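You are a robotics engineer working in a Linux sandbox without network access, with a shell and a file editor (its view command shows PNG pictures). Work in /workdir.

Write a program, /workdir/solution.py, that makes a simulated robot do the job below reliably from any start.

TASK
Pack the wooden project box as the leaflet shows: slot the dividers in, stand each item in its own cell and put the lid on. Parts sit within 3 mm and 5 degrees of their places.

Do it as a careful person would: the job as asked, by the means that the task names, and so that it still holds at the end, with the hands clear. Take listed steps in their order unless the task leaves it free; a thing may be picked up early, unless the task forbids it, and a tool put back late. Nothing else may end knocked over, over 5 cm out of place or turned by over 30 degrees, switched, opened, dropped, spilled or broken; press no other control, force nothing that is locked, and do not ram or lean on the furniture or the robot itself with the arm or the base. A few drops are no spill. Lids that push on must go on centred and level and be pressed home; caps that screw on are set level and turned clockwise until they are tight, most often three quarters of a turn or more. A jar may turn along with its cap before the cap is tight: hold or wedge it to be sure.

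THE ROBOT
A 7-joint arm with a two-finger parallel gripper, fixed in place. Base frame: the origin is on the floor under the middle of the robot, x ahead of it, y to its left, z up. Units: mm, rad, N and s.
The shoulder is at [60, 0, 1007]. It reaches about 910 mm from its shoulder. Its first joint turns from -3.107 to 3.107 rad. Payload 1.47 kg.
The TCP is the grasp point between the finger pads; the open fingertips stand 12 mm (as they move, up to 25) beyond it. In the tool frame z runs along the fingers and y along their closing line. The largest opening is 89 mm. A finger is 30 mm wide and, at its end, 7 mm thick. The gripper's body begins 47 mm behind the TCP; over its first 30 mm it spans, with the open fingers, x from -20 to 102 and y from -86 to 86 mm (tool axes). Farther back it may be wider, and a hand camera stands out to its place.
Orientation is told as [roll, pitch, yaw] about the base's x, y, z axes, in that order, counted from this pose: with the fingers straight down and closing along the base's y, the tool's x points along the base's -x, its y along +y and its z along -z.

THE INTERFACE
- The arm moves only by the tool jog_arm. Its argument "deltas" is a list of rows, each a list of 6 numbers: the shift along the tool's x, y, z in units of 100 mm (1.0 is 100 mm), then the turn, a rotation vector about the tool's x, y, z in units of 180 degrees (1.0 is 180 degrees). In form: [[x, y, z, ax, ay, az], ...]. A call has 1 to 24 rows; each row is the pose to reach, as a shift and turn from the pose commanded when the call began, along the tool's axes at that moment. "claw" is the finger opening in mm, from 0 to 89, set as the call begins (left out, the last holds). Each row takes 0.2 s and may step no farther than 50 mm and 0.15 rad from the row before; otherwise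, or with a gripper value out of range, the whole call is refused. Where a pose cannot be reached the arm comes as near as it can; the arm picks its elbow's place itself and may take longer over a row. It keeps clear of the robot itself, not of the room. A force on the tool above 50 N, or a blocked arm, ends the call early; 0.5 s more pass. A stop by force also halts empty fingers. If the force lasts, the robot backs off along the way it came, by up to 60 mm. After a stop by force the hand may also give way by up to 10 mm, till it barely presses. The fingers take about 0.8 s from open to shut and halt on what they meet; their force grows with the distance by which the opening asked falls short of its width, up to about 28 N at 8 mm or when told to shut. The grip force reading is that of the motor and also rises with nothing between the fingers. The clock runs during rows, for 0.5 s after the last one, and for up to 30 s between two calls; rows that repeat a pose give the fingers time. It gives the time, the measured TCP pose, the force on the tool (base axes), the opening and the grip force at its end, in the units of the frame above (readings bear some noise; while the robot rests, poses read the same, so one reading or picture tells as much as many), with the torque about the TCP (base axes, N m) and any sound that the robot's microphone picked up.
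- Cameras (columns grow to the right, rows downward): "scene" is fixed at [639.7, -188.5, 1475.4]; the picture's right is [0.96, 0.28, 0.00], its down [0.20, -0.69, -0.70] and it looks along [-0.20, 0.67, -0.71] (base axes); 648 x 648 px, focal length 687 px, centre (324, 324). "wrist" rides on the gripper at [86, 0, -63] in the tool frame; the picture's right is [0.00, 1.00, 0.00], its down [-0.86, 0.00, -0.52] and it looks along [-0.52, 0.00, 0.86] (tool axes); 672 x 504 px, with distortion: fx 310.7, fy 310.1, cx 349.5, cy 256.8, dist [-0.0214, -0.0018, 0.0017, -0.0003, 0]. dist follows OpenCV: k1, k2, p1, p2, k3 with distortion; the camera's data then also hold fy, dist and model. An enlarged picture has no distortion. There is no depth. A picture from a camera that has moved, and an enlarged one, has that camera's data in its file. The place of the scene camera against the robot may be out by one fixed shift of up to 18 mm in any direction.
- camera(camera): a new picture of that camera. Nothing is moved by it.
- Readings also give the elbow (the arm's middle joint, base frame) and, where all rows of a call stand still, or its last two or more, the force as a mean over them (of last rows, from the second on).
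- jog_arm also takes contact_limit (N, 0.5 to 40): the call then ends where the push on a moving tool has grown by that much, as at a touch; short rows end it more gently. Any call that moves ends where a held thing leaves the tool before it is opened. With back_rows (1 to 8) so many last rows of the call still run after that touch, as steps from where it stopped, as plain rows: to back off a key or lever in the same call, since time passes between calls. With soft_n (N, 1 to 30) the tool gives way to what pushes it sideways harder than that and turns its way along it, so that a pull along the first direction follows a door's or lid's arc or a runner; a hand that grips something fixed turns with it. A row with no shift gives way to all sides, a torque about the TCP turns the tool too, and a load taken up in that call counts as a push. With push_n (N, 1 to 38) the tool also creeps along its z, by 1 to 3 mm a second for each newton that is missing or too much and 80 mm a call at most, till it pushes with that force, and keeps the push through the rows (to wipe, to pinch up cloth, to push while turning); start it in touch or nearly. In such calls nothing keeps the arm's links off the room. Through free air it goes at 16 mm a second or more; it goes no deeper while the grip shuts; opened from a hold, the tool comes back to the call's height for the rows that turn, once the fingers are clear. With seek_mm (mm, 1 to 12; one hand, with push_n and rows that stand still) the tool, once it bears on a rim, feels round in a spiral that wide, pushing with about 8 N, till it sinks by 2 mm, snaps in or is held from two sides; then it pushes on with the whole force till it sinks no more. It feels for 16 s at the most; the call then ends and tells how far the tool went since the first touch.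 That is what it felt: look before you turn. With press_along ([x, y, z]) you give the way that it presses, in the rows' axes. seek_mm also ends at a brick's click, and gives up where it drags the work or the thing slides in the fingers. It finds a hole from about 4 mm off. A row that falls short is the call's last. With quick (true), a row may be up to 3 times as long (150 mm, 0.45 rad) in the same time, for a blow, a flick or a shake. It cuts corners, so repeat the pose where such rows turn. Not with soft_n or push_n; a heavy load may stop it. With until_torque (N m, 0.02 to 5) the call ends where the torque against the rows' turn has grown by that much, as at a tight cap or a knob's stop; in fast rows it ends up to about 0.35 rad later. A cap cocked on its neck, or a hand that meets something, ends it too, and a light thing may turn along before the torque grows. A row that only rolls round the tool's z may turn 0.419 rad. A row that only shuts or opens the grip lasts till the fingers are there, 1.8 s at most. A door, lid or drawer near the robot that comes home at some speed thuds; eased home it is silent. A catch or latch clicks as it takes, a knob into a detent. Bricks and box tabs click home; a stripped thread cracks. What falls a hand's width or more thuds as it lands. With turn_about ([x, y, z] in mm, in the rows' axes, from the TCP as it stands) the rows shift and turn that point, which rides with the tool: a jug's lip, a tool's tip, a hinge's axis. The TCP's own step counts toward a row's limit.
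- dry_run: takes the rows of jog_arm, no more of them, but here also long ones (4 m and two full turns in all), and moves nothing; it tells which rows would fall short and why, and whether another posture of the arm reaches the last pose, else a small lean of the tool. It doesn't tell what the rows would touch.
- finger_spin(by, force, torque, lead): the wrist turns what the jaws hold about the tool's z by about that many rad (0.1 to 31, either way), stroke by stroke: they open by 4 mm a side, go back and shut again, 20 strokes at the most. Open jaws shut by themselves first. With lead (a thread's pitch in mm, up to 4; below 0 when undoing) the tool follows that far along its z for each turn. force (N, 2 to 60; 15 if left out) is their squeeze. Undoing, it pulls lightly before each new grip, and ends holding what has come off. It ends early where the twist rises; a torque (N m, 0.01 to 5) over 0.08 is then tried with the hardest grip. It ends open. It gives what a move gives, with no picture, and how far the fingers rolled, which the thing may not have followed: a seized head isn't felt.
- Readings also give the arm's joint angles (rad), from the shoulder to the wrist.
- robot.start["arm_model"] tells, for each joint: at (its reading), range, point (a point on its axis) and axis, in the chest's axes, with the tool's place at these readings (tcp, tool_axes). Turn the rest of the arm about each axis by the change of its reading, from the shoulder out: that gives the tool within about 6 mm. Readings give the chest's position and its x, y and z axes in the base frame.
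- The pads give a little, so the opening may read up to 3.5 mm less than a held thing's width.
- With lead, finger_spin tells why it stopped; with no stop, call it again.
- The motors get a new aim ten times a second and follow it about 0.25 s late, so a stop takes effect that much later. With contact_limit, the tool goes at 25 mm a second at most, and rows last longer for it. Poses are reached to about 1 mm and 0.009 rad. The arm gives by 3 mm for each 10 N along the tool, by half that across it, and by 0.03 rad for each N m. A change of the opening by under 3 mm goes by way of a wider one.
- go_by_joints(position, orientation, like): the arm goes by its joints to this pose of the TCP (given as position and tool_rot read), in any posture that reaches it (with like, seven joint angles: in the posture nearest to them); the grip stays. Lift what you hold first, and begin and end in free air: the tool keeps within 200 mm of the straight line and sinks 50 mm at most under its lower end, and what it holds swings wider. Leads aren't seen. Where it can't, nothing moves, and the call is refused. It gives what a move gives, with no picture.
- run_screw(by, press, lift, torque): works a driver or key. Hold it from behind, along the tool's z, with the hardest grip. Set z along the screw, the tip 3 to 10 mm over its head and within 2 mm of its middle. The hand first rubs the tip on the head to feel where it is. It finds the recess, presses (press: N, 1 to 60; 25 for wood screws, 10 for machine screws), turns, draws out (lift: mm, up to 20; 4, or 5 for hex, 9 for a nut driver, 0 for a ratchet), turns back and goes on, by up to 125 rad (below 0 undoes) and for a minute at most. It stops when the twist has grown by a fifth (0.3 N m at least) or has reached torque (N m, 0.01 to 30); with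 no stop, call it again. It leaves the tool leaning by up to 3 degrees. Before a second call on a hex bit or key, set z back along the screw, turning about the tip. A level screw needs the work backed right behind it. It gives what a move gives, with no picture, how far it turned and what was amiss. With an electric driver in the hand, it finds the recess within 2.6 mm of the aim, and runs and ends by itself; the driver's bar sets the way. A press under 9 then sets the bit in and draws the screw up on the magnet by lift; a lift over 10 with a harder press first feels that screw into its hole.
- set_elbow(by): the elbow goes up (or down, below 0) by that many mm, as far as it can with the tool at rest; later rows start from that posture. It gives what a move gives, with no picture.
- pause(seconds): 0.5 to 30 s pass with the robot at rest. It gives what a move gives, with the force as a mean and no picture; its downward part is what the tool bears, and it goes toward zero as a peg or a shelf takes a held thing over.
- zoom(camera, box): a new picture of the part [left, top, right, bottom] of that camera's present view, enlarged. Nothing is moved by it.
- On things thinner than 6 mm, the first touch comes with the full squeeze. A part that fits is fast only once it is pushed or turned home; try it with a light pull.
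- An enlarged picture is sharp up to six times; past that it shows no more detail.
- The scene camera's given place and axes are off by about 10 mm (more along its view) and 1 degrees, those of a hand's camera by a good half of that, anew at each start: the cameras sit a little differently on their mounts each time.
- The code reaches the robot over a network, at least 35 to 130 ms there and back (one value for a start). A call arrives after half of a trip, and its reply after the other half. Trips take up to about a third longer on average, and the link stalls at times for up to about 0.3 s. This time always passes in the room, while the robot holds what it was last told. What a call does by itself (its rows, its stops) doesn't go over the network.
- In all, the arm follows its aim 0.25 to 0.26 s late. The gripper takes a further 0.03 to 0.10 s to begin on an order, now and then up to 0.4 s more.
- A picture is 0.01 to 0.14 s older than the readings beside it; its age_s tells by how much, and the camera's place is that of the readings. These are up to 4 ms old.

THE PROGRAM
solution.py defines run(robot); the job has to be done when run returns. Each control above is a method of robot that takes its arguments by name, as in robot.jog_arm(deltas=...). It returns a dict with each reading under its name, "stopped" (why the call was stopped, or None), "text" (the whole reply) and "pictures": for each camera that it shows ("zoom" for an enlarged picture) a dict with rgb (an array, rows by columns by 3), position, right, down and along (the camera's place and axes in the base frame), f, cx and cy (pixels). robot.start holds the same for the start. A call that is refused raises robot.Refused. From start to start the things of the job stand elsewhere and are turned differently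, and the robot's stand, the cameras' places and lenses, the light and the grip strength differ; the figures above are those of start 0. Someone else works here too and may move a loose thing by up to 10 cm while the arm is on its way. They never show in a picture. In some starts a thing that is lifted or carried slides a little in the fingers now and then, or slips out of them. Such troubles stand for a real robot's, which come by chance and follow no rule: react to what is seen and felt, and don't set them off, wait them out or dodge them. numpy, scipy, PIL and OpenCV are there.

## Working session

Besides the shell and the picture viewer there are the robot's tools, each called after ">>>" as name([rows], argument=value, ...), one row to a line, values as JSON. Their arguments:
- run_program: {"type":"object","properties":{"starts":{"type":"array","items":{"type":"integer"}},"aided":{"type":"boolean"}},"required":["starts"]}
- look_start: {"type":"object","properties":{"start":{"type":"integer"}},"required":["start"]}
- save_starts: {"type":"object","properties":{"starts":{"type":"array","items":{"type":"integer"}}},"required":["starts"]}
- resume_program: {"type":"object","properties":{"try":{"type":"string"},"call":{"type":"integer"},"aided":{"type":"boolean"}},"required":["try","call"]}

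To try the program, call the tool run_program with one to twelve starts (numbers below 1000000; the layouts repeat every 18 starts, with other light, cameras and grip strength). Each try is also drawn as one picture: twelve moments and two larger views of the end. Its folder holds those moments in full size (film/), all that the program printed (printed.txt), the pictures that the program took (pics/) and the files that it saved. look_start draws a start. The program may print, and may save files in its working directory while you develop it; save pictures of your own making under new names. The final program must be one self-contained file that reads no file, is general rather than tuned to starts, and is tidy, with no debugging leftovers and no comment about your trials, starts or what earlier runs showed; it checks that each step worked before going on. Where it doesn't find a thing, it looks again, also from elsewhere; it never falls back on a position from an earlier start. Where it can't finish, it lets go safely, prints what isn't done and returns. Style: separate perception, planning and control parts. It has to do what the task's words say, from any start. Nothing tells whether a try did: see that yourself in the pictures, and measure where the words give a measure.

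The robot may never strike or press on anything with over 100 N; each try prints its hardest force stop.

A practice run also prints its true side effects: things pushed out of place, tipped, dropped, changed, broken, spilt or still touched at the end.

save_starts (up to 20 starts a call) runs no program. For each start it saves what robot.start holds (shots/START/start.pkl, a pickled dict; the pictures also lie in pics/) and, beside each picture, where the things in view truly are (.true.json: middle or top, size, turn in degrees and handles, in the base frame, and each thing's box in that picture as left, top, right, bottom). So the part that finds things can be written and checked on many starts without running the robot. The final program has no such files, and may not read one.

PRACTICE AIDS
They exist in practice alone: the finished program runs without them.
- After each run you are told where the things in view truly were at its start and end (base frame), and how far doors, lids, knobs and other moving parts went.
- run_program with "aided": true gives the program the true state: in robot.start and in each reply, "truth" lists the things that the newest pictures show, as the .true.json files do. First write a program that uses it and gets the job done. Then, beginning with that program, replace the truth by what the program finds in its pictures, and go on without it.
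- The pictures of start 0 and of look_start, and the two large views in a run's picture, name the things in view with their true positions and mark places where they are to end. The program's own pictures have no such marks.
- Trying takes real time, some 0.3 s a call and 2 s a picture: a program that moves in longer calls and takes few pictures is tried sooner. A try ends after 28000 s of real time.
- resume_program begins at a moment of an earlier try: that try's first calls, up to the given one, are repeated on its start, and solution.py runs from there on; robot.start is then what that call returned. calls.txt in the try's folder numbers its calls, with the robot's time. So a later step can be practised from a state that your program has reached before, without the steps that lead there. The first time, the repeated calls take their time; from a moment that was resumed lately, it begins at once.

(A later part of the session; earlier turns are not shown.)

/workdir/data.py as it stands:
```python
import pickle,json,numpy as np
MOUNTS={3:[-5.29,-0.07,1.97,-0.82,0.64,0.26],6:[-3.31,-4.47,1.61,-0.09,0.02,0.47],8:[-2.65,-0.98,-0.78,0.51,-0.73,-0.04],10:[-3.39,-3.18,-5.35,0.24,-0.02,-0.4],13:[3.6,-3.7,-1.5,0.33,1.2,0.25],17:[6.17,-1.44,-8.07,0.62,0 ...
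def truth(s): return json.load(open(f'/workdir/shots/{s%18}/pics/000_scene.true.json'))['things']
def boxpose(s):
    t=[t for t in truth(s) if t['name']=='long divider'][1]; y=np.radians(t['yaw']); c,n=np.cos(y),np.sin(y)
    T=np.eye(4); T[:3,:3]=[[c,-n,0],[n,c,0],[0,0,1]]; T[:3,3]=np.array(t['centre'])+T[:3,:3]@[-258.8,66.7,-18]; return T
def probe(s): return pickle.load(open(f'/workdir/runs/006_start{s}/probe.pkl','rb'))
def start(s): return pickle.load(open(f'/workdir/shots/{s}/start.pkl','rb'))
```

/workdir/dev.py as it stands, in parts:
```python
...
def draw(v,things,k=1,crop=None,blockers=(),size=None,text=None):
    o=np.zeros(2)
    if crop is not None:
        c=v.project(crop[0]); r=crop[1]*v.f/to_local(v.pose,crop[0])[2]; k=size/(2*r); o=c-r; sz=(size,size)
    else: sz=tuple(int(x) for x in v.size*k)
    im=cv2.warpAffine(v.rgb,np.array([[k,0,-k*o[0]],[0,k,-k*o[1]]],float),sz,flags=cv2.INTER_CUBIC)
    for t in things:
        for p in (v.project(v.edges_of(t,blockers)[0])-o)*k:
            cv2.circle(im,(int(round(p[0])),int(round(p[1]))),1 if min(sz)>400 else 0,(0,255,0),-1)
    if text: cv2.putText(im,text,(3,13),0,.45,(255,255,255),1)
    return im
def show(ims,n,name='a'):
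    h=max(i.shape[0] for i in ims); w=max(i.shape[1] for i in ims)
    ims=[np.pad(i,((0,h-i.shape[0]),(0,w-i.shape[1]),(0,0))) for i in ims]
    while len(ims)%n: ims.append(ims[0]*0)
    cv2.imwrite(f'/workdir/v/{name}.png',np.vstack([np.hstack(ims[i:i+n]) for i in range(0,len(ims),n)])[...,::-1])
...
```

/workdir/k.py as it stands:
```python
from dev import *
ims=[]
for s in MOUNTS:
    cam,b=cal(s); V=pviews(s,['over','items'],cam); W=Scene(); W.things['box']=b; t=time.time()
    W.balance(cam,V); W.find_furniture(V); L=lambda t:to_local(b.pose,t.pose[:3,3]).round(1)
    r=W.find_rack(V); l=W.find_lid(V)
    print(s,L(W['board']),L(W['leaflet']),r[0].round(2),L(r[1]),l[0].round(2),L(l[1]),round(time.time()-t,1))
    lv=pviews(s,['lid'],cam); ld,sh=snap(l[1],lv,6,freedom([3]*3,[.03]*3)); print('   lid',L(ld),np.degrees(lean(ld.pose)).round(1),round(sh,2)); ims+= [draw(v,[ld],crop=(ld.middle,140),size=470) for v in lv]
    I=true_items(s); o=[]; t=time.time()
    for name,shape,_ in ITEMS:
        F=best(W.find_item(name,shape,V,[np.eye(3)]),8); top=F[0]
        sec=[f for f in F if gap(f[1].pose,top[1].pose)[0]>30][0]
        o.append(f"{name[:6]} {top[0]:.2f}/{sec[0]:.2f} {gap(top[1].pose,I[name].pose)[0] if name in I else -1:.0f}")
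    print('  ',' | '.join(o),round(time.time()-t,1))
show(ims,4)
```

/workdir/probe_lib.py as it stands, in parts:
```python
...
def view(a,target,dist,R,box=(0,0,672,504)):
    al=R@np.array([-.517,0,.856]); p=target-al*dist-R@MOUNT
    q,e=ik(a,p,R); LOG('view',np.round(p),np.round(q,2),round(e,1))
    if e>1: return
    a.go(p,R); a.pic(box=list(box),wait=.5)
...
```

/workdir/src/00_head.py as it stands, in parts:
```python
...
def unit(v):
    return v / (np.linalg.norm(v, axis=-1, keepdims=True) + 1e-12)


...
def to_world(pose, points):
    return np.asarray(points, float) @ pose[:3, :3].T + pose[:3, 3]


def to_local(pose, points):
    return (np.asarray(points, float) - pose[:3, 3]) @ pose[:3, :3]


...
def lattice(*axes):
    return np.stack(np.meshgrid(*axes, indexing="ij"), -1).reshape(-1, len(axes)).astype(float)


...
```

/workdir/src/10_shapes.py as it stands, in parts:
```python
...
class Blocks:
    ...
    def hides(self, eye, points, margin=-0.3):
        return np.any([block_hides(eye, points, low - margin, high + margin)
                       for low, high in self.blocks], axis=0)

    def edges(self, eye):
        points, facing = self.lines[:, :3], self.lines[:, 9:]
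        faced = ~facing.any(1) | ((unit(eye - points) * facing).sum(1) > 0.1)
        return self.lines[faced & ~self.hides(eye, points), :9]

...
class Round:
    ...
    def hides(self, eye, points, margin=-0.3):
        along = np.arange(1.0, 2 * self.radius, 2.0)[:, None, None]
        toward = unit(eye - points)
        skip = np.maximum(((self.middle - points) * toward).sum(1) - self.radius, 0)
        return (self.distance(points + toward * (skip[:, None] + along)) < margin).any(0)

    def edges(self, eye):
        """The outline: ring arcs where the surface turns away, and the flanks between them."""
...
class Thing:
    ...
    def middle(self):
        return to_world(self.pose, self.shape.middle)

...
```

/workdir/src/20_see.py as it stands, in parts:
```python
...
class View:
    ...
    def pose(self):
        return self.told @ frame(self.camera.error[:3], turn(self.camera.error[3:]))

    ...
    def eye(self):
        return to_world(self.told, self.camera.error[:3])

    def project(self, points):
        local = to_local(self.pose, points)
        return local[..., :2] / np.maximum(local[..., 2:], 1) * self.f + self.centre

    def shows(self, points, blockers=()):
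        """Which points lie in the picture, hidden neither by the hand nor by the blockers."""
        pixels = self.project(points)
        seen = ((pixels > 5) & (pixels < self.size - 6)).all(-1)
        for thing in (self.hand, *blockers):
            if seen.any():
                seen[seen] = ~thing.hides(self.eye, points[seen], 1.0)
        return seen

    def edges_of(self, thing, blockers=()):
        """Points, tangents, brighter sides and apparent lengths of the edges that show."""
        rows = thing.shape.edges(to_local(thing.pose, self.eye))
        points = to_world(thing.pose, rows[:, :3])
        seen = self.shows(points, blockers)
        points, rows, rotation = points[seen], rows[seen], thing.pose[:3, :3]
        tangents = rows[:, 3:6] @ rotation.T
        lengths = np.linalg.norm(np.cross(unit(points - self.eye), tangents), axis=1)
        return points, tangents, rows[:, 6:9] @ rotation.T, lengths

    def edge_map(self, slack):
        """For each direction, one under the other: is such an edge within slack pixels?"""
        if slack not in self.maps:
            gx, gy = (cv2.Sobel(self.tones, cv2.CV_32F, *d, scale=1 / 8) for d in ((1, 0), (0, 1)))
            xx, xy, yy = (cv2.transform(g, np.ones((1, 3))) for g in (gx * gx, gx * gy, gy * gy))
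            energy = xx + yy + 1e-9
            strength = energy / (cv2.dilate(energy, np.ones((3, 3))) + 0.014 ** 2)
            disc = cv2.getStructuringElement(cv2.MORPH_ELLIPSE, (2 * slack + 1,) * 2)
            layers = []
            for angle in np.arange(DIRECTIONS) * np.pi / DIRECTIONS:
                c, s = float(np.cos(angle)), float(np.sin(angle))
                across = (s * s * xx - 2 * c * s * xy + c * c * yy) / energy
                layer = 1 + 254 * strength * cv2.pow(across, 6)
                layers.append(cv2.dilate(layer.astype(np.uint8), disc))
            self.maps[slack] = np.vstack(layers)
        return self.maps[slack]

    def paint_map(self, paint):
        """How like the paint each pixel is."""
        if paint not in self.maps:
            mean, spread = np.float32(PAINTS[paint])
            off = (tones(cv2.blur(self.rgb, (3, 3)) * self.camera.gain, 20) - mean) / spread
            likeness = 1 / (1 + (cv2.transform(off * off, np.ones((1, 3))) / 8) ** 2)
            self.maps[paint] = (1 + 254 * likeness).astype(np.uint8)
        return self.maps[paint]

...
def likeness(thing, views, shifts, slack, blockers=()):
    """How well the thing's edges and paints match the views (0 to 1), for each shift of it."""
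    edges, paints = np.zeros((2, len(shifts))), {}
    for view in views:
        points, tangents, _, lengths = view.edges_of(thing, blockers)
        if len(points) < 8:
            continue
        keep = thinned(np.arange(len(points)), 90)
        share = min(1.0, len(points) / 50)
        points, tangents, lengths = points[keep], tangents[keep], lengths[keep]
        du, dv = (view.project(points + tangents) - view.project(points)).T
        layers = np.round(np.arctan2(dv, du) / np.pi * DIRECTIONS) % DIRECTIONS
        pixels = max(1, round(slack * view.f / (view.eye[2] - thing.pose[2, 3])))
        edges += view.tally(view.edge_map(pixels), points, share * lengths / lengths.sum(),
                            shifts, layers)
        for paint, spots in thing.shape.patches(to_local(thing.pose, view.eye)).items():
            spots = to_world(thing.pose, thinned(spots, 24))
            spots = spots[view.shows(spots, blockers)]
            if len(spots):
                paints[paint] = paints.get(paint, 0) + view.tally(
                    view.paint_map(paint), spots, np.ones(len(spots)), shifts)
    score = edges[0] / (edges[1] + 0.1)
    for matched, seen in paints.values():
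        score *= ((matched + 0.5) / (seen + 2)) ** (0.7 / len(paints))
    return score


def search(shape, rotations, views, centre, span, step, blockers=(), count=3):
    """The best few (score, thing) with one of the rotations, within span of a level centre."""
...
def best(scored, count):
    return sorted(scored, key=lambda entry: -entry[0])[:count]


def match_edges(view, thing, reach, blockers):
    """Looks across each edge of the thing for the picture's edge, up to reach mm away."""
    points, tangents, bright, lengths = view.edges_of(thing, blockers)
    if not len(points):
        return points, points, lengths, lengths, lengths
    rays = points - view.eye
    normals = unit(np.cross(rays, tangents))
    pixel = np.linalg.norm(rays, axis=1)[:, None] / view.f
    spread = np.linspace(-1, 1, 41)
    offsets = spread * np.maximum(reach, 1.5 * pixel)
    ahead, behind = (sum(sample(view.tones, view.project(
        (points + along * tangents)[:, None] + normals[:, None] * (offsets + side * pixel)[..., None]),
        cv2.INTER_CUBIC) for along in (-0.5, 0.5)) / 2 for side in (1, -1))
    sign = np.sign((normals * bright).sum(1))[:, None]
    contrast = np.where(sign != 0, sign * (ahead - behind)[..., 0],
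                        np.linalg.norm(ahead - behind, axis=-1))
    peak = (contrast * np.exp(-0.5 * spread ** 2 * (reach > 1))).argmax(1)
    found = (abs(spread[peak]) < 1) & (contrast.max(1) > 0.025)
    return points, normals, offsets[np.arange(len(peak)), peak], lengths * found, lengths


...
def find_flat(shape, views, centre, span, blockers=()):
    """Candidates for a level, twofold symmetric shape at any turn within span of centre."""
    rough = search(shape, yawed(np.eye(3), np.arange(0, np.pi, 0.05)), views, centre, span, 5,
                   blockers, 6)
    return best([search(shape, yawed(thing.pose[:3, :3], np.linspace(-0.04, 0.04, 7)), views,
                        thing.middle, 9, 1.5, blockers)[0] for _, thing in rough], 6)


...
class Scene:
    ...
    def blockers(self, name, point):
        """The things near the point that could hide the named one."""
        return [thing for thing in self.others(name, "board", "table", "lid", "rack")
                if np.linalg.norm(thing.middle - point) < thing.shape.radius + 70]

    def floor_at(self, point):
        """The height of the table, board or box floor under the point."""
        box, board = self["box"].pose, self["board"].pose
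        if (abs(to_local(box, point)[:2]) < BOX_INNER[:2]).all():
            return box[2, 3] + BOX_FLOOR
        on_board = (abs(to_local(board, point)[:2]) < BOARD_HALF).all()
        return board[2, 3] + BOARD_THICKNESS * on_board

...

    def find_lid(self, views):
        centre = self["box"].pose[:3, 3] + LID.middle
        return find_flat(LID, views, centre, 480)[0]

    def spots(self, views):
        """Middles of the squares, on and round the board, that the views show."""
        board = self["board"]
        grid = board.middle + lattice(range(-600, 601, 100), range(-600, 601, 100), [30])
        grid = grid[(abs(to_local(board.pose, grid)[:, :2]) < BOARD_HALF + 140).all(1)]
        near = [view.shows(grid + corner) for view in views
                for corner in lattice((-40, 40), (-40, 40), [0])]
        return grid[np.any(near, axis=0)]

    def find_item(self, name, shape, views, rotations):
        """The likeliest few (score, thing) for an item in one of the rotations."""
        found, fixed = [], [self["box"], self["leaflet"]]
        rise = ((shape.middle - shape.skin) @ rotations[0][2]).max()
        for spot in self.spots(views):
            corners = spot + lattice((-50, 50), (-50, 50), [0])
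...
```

View /workdir/v/a.png

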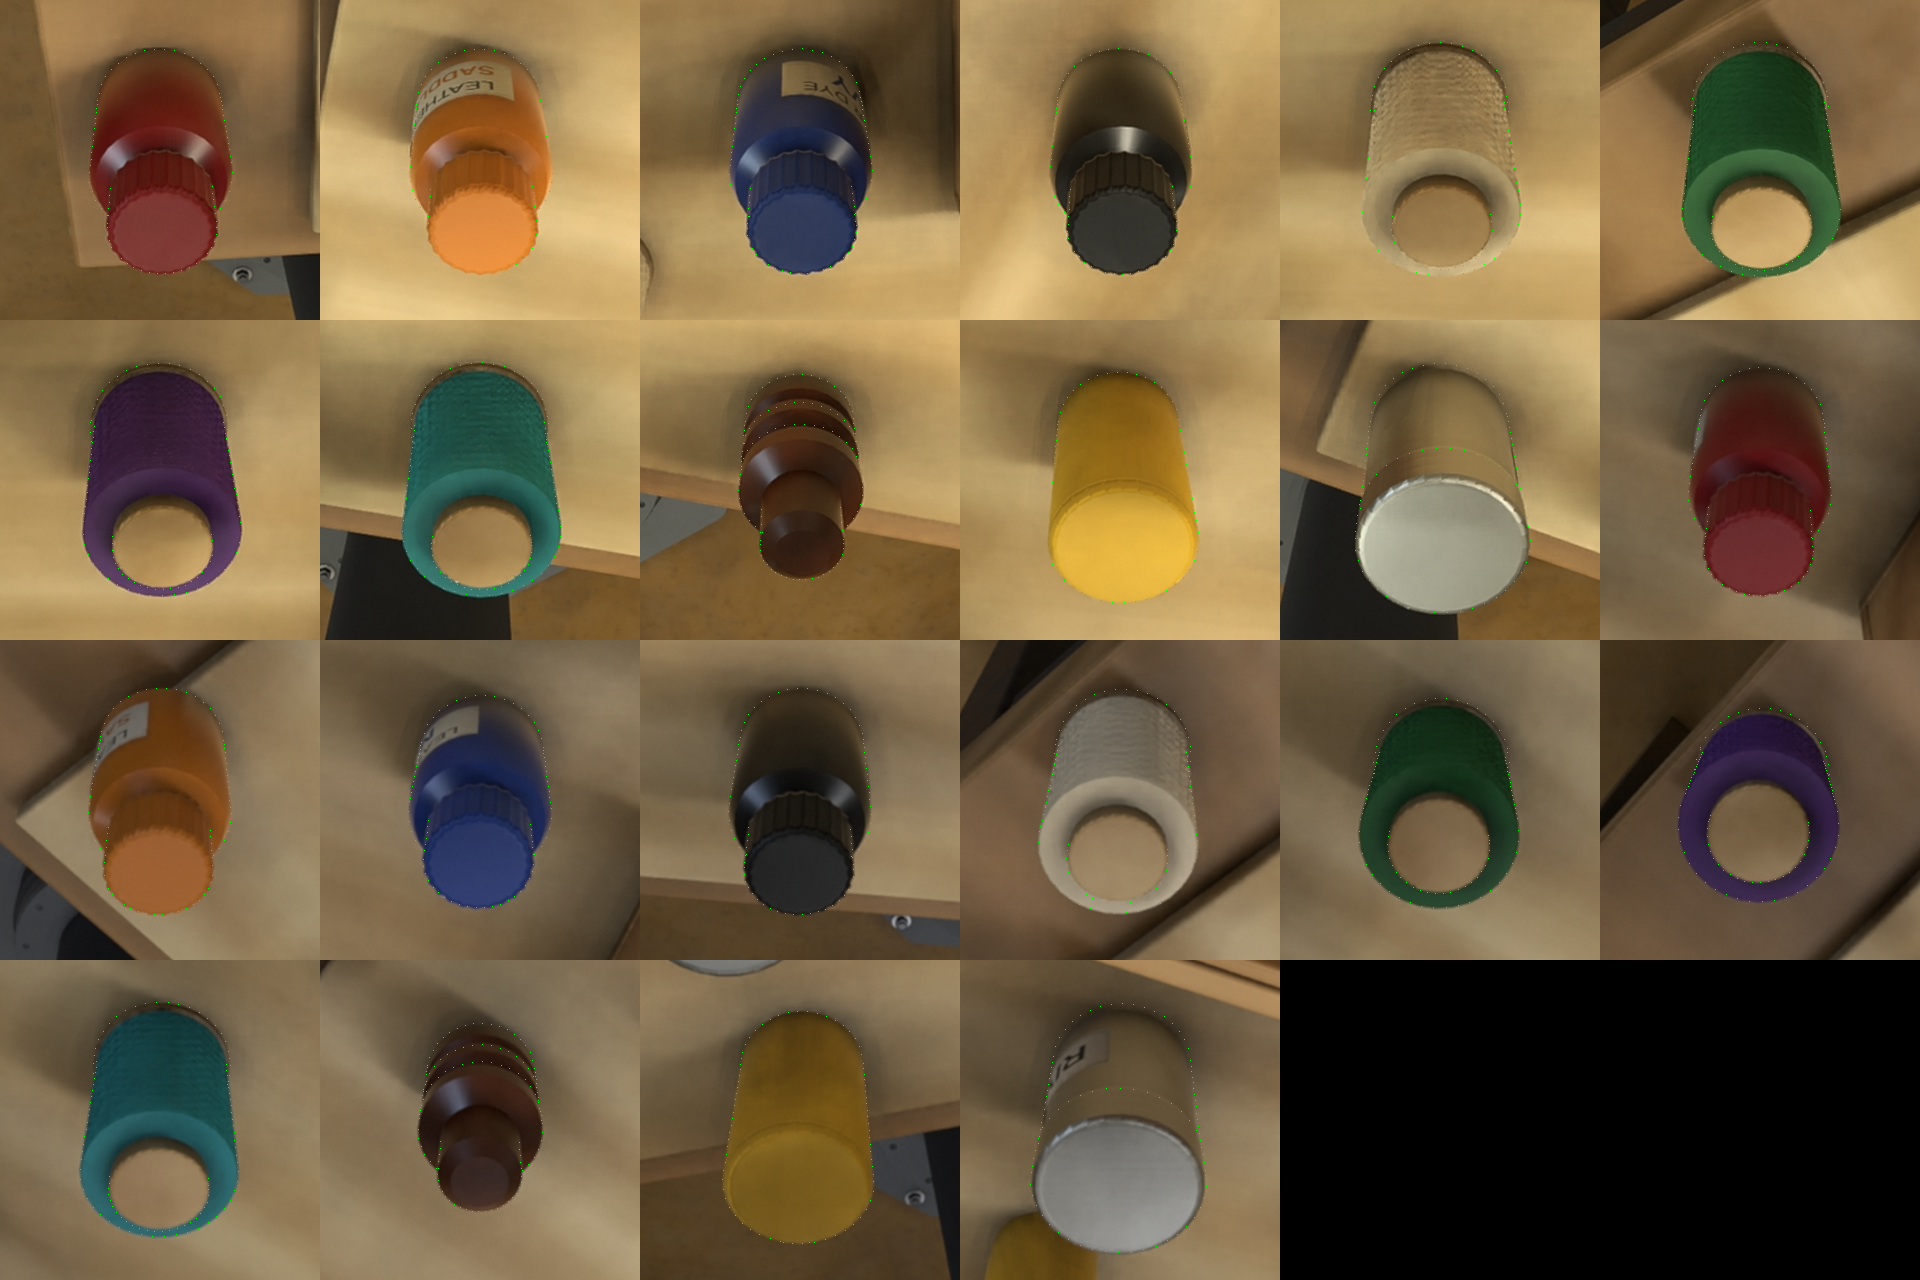

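```bash
cd /workdir && python3 - <<'E'
p='src/20_see.py'; s=open(p).read()
s=s.replace('''    def edges_of(self, thing, blockers=()):
        """Points, tangents, brighter sides and apparent lengths of the edges that show."""
        rows = thing.shape.edges(to_local(thing.pose, self.eye))
        points = to_world(thing.pose, rows[:, :3])
        seen = self.shows(points, blockers)
        points, rows, rotation = points[seen], rows[seen], thing.pose[:3, :3]
        tangents = rows[:, 3:6] @ rotation.T
        lengths = np.linalg.norm(np.cross(unit(points - self.eye), tangents), axis=1)
        return points, tangents, rows[:, 6:9] @ rotation.T, lengths
''','''    def edges_of(self, thing, visible):
        """Points, tangents, brighter sides and apparent lengths of the thing's visible edges."""
        rows = thing.shape.edges(to_local(thing.pose, self.eye))
        points = to_world(thing.pose, rows[:, :3])
        seen = visible(points)
        points, rows, rotation = points[seen], rows[seen], thing.pose[:3, :3]
        tangents = rows[:, 3:6] @ rotation.T
        lengths = np.linalg.norm(np.cross(unit(points - self.eye), tangents), axis=1)
        return points, tangents, rows[:, 6:9] @ rotation.T, lengths

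    @functools.cached_property
    def free(self):
        """1 for each pixel that the hand leaves free."""
        mask = np.ones(self.rgb.shape[:2], np.uint8)
        for low, high in self.hand.shape.blocks:
            corners = self.project(to_world(self.hand.pose, lattice(*zip(low - 1, high + 1))))
            cv2.fillConvexPoly(mask, cv2.convexHull(np.int32(np.clip(corners, -1e4, 1e4))), 0)
        return mask
''')
s=s.replace('''    def shows(self, points, blockers=()):
        """Which points lie in the picture, hidden neither by the hand nor by the blockers."""
        pixels = self.project(points)
        seen = ((pixels > 5) & (pixels < self.size - 6)).all(-1)
        for thing in (self.hand, *blockers):
            if seen.any():
                seen[seen] = ~thing.hides(self.eye, points[seen], 1.0)
        return seen
''','''    def unblocked(self, points, blockers):
        seen = np.ones(len(points), bool)
        for thing in blockers:
            seen[seen] = ~thing.hides(self.eye, points[seen], 0.7)
        return seen

    def shows(self, points, blockers=()):
        """Which points lie in the picture, hidden neither by the hand nor by the blockers."""
        pixels = self.project(points)
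        inside = ((pixels > 5) & (pixels < self.size - 6)).all(-1)
        return inside & self.unblocked(points, (self.hand, *blockers))
''')
s=s.replace("layers.append(cv2.dilate(layer.astype(np.uint8), disc))","layers.append(cv2.dilate(layer.astype(np.uint8), disc) * self.free)")
s=s.replace("(1 + 254 * likeness).astype(np.uint8)","(1 + 254 * likeness).astype(np.uint8) * self.free")
s=s.replace('''        points, tangents, _, lengths = view.edges_of(thing, blockers)
        if len''','''        points, tangents, _, lengths = view.edges_of(thing, lambda p: view.unblocked(p, blockers))
        if len''')
s=s.replace("spots = spots[view.shows(spots, blockers)]","spots = spots[view.unblocked(spots, blockers)]")
s=s.replace("bright, lengths = view.edges_of(thing, blockers)","bright, lengths = view.edges_of(thing, lambda p: view.shows(p, blockers))")
s=s[:s.index('    def find_lid(self')]+'''    def find_lid(self, views):
        knobs = self.sweep(LID.knob, [np.eye(3)], views, LID.knob.middle[2])
        return best([find_flat(LID, views, knob.pose[:3, 3] + LID.middle, 5)[0]
                     for _, knob in best(knobs, 8)], 1)[0]

    def sweep(self, shape, rotations, views, rise):
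        """The best (score, thing) in each square of the table, with its middle rise above it."""
        board, found = self["board"], []
        grid = board.middle + lattice(range(-600, 601, 100), range(-600, 601, 100), [rise])
        for spot in grid[(abs(to_local(board.pose, grid)[:, :2]) < BOARD_HALF + 140).all(1)]:
            corners = spot + lattice((-50, 0, 50), (-50, 0, 50), [0])
            seeing = [view for view in views if view.shows(corners).any()]
            for floor in {self.floor_at(corner) for corner in corners} if seeing else ():
                found += search(shape, rotations, seeing, np.r_[spot[:2], floor + rise], 51, 3,
                                count=1)
        return found

'''
open(p,'w').write(s)
s=open('dev.py').read().replace("v.edges_of(t,blockers)","v.edges_of(t,lambda p:v.shows(p,blockers))"); open('dev.py','w').write(s)
s=open('k.py').read().replace("W.find_item(name,shape,V,[np.eye(3)])","W.sweep(shape,[np.eye(3)],V,shape.middle[2])"); open('k.py','w').write(s)
E
python3 k.py
```

```text
3 [ 0. 56. -9.] [-56.6 144.1   0. ] 0.57 [ 257.6 -127.4    0. ] 0.56 [277.6  74.    0. ] 6.7
   lid [278.   74.   -0.6] 0.5 0.78
   red bo 0.60/0.33 1 | orange 0.36/0.25 -1 | blue b 0.58/0.32 2 | black  0.62/0.26 2 | cream  0.63/0.30 2 | green  0.74/0.40 1 | purple 0.70/0.21 1 | teal s 0.69/0.36 1 | edge s 0.61/0.24 1 | beeswa 0.65/0.15 2 | rivet  0.58/0.30 3 | leathe 0.56/0.20 -1 10.9
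6 [ 0.1 55.8 -9. ] [-56.6 144.1   0. ] 0.59 [ 257.6 -127.4    0. ] 0.54 [274.4  49.4   0. ] 6.8
   lid [275.2  49.9  -0.9] 0.6 0.77
   red bo 0.63/0.31 1 | orange 0.53/0.25 2 | blue b 0.63/0.27 1 | black  0.51/0.33 2 | cream  0.63/0.28 1 | green  0.71/0.36 2 | purple 0.21/0.18 -1 | teal s 0.61/0.33 2 | edge s 0.47/0.26 2 | beeswa 0.75/0.18 1 | rivet  0.60/0.30 2 | leathe 0.59/0.17 -1 10.6
8 [-0.  55.7 -9. ] [-56.6 144.1   0. ] 0.57 [ 257.6 -127.4    0. ] 0.53 [274.3  49.3   0. ] 6.3
   lid [275.1  50.3  -0.9] 0.6 0.67
   red bo 0.59/0.28 1 | orange 0.62/0.23 1 | blue b 0.57/0.27 1 | black  0.58/0.32 2 | cream  0.57/0.26 2 | green  0.68/0.36 1 | purple 0.69/0.19 1 | teal s 0.61/0.32 2 | edge s 0.54/0.25 1 | beeswa 0.70/0.20 1 | rivet  0.67/0.28 1 | leathe 0.52/0.18 -1 9.6
10 [-0.1 55.8 -9. ] [-56.  142.8   0. ] 0.58 [ 260. -128.    0.] 0.54 [274.4  49.5   0. ] 6.3
   lid [275.1  49.5  -1.2] 0.4 0.67
   red bo 0.61/0.31 0 | orange 0.69/0.27 1 | blue b 0.59/0.24 1 | black  0.31/0.29 -1 | cream  0.59/0.30 2 | green  0.70/0.40 1 | purple 0.68/0.20 2 | teal s 0.67/0.32 0 | edge s 0.60/0.26 1 | beeswa 0.79/0.19 2 | rivet  0.69/0.30 1 | leathe 0.57/0.19 -1 10.3
13 [-0.1 55.7 -9. ] [-53.7 141.3   0. ] 0.55 [ 257.6 -127.4    0. ] 0.56 [334.8  39.7   0. ] 6.3
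   lid [335.   38.8  -1.2] 0.3 0.82
   red bo 0.58/0.31 2 | orange 0.58/0.27 2 | blue b 0.61/0.34 1 | black  0.63/0.26 1 | cream  0.67/0.37 1 | green  0.69/0.39 2 | purple 0.61/0.23 2 | teal s 0.67/0.34 0 | edge s 0.53/0.26 2 | beeswa 0.74/0.19 1 | rivet  0.60/0.30 1 | leathe 0.57/0.16 -1 10.3
17 [ 0.1 55.7 -9. ] [-53.7 141.2   0. ] 0.57 [ 257.6 -127.4    0. ] 0.58 [328.5  82.3   0. ] 6.4
   lid [329.   81.8  -1.4] 0.3 0.8
   red bo 0.64/0.27 1 | orange 0.65/0.22 1 | blue b 0.63/0.28 1 | black  0.58/0.28 1 | cream  0.65/0.34 2 | green  0.77/0.44 1 | purple 0.69/0.22 1 | teal s 0.64/0.38 1 | edge s 0.52/0.26 2 | beeswa 0.31/0.20 -1 | rivet  0.56/0.29 2 | leathe 0.51/0.18 -1 10.3
```

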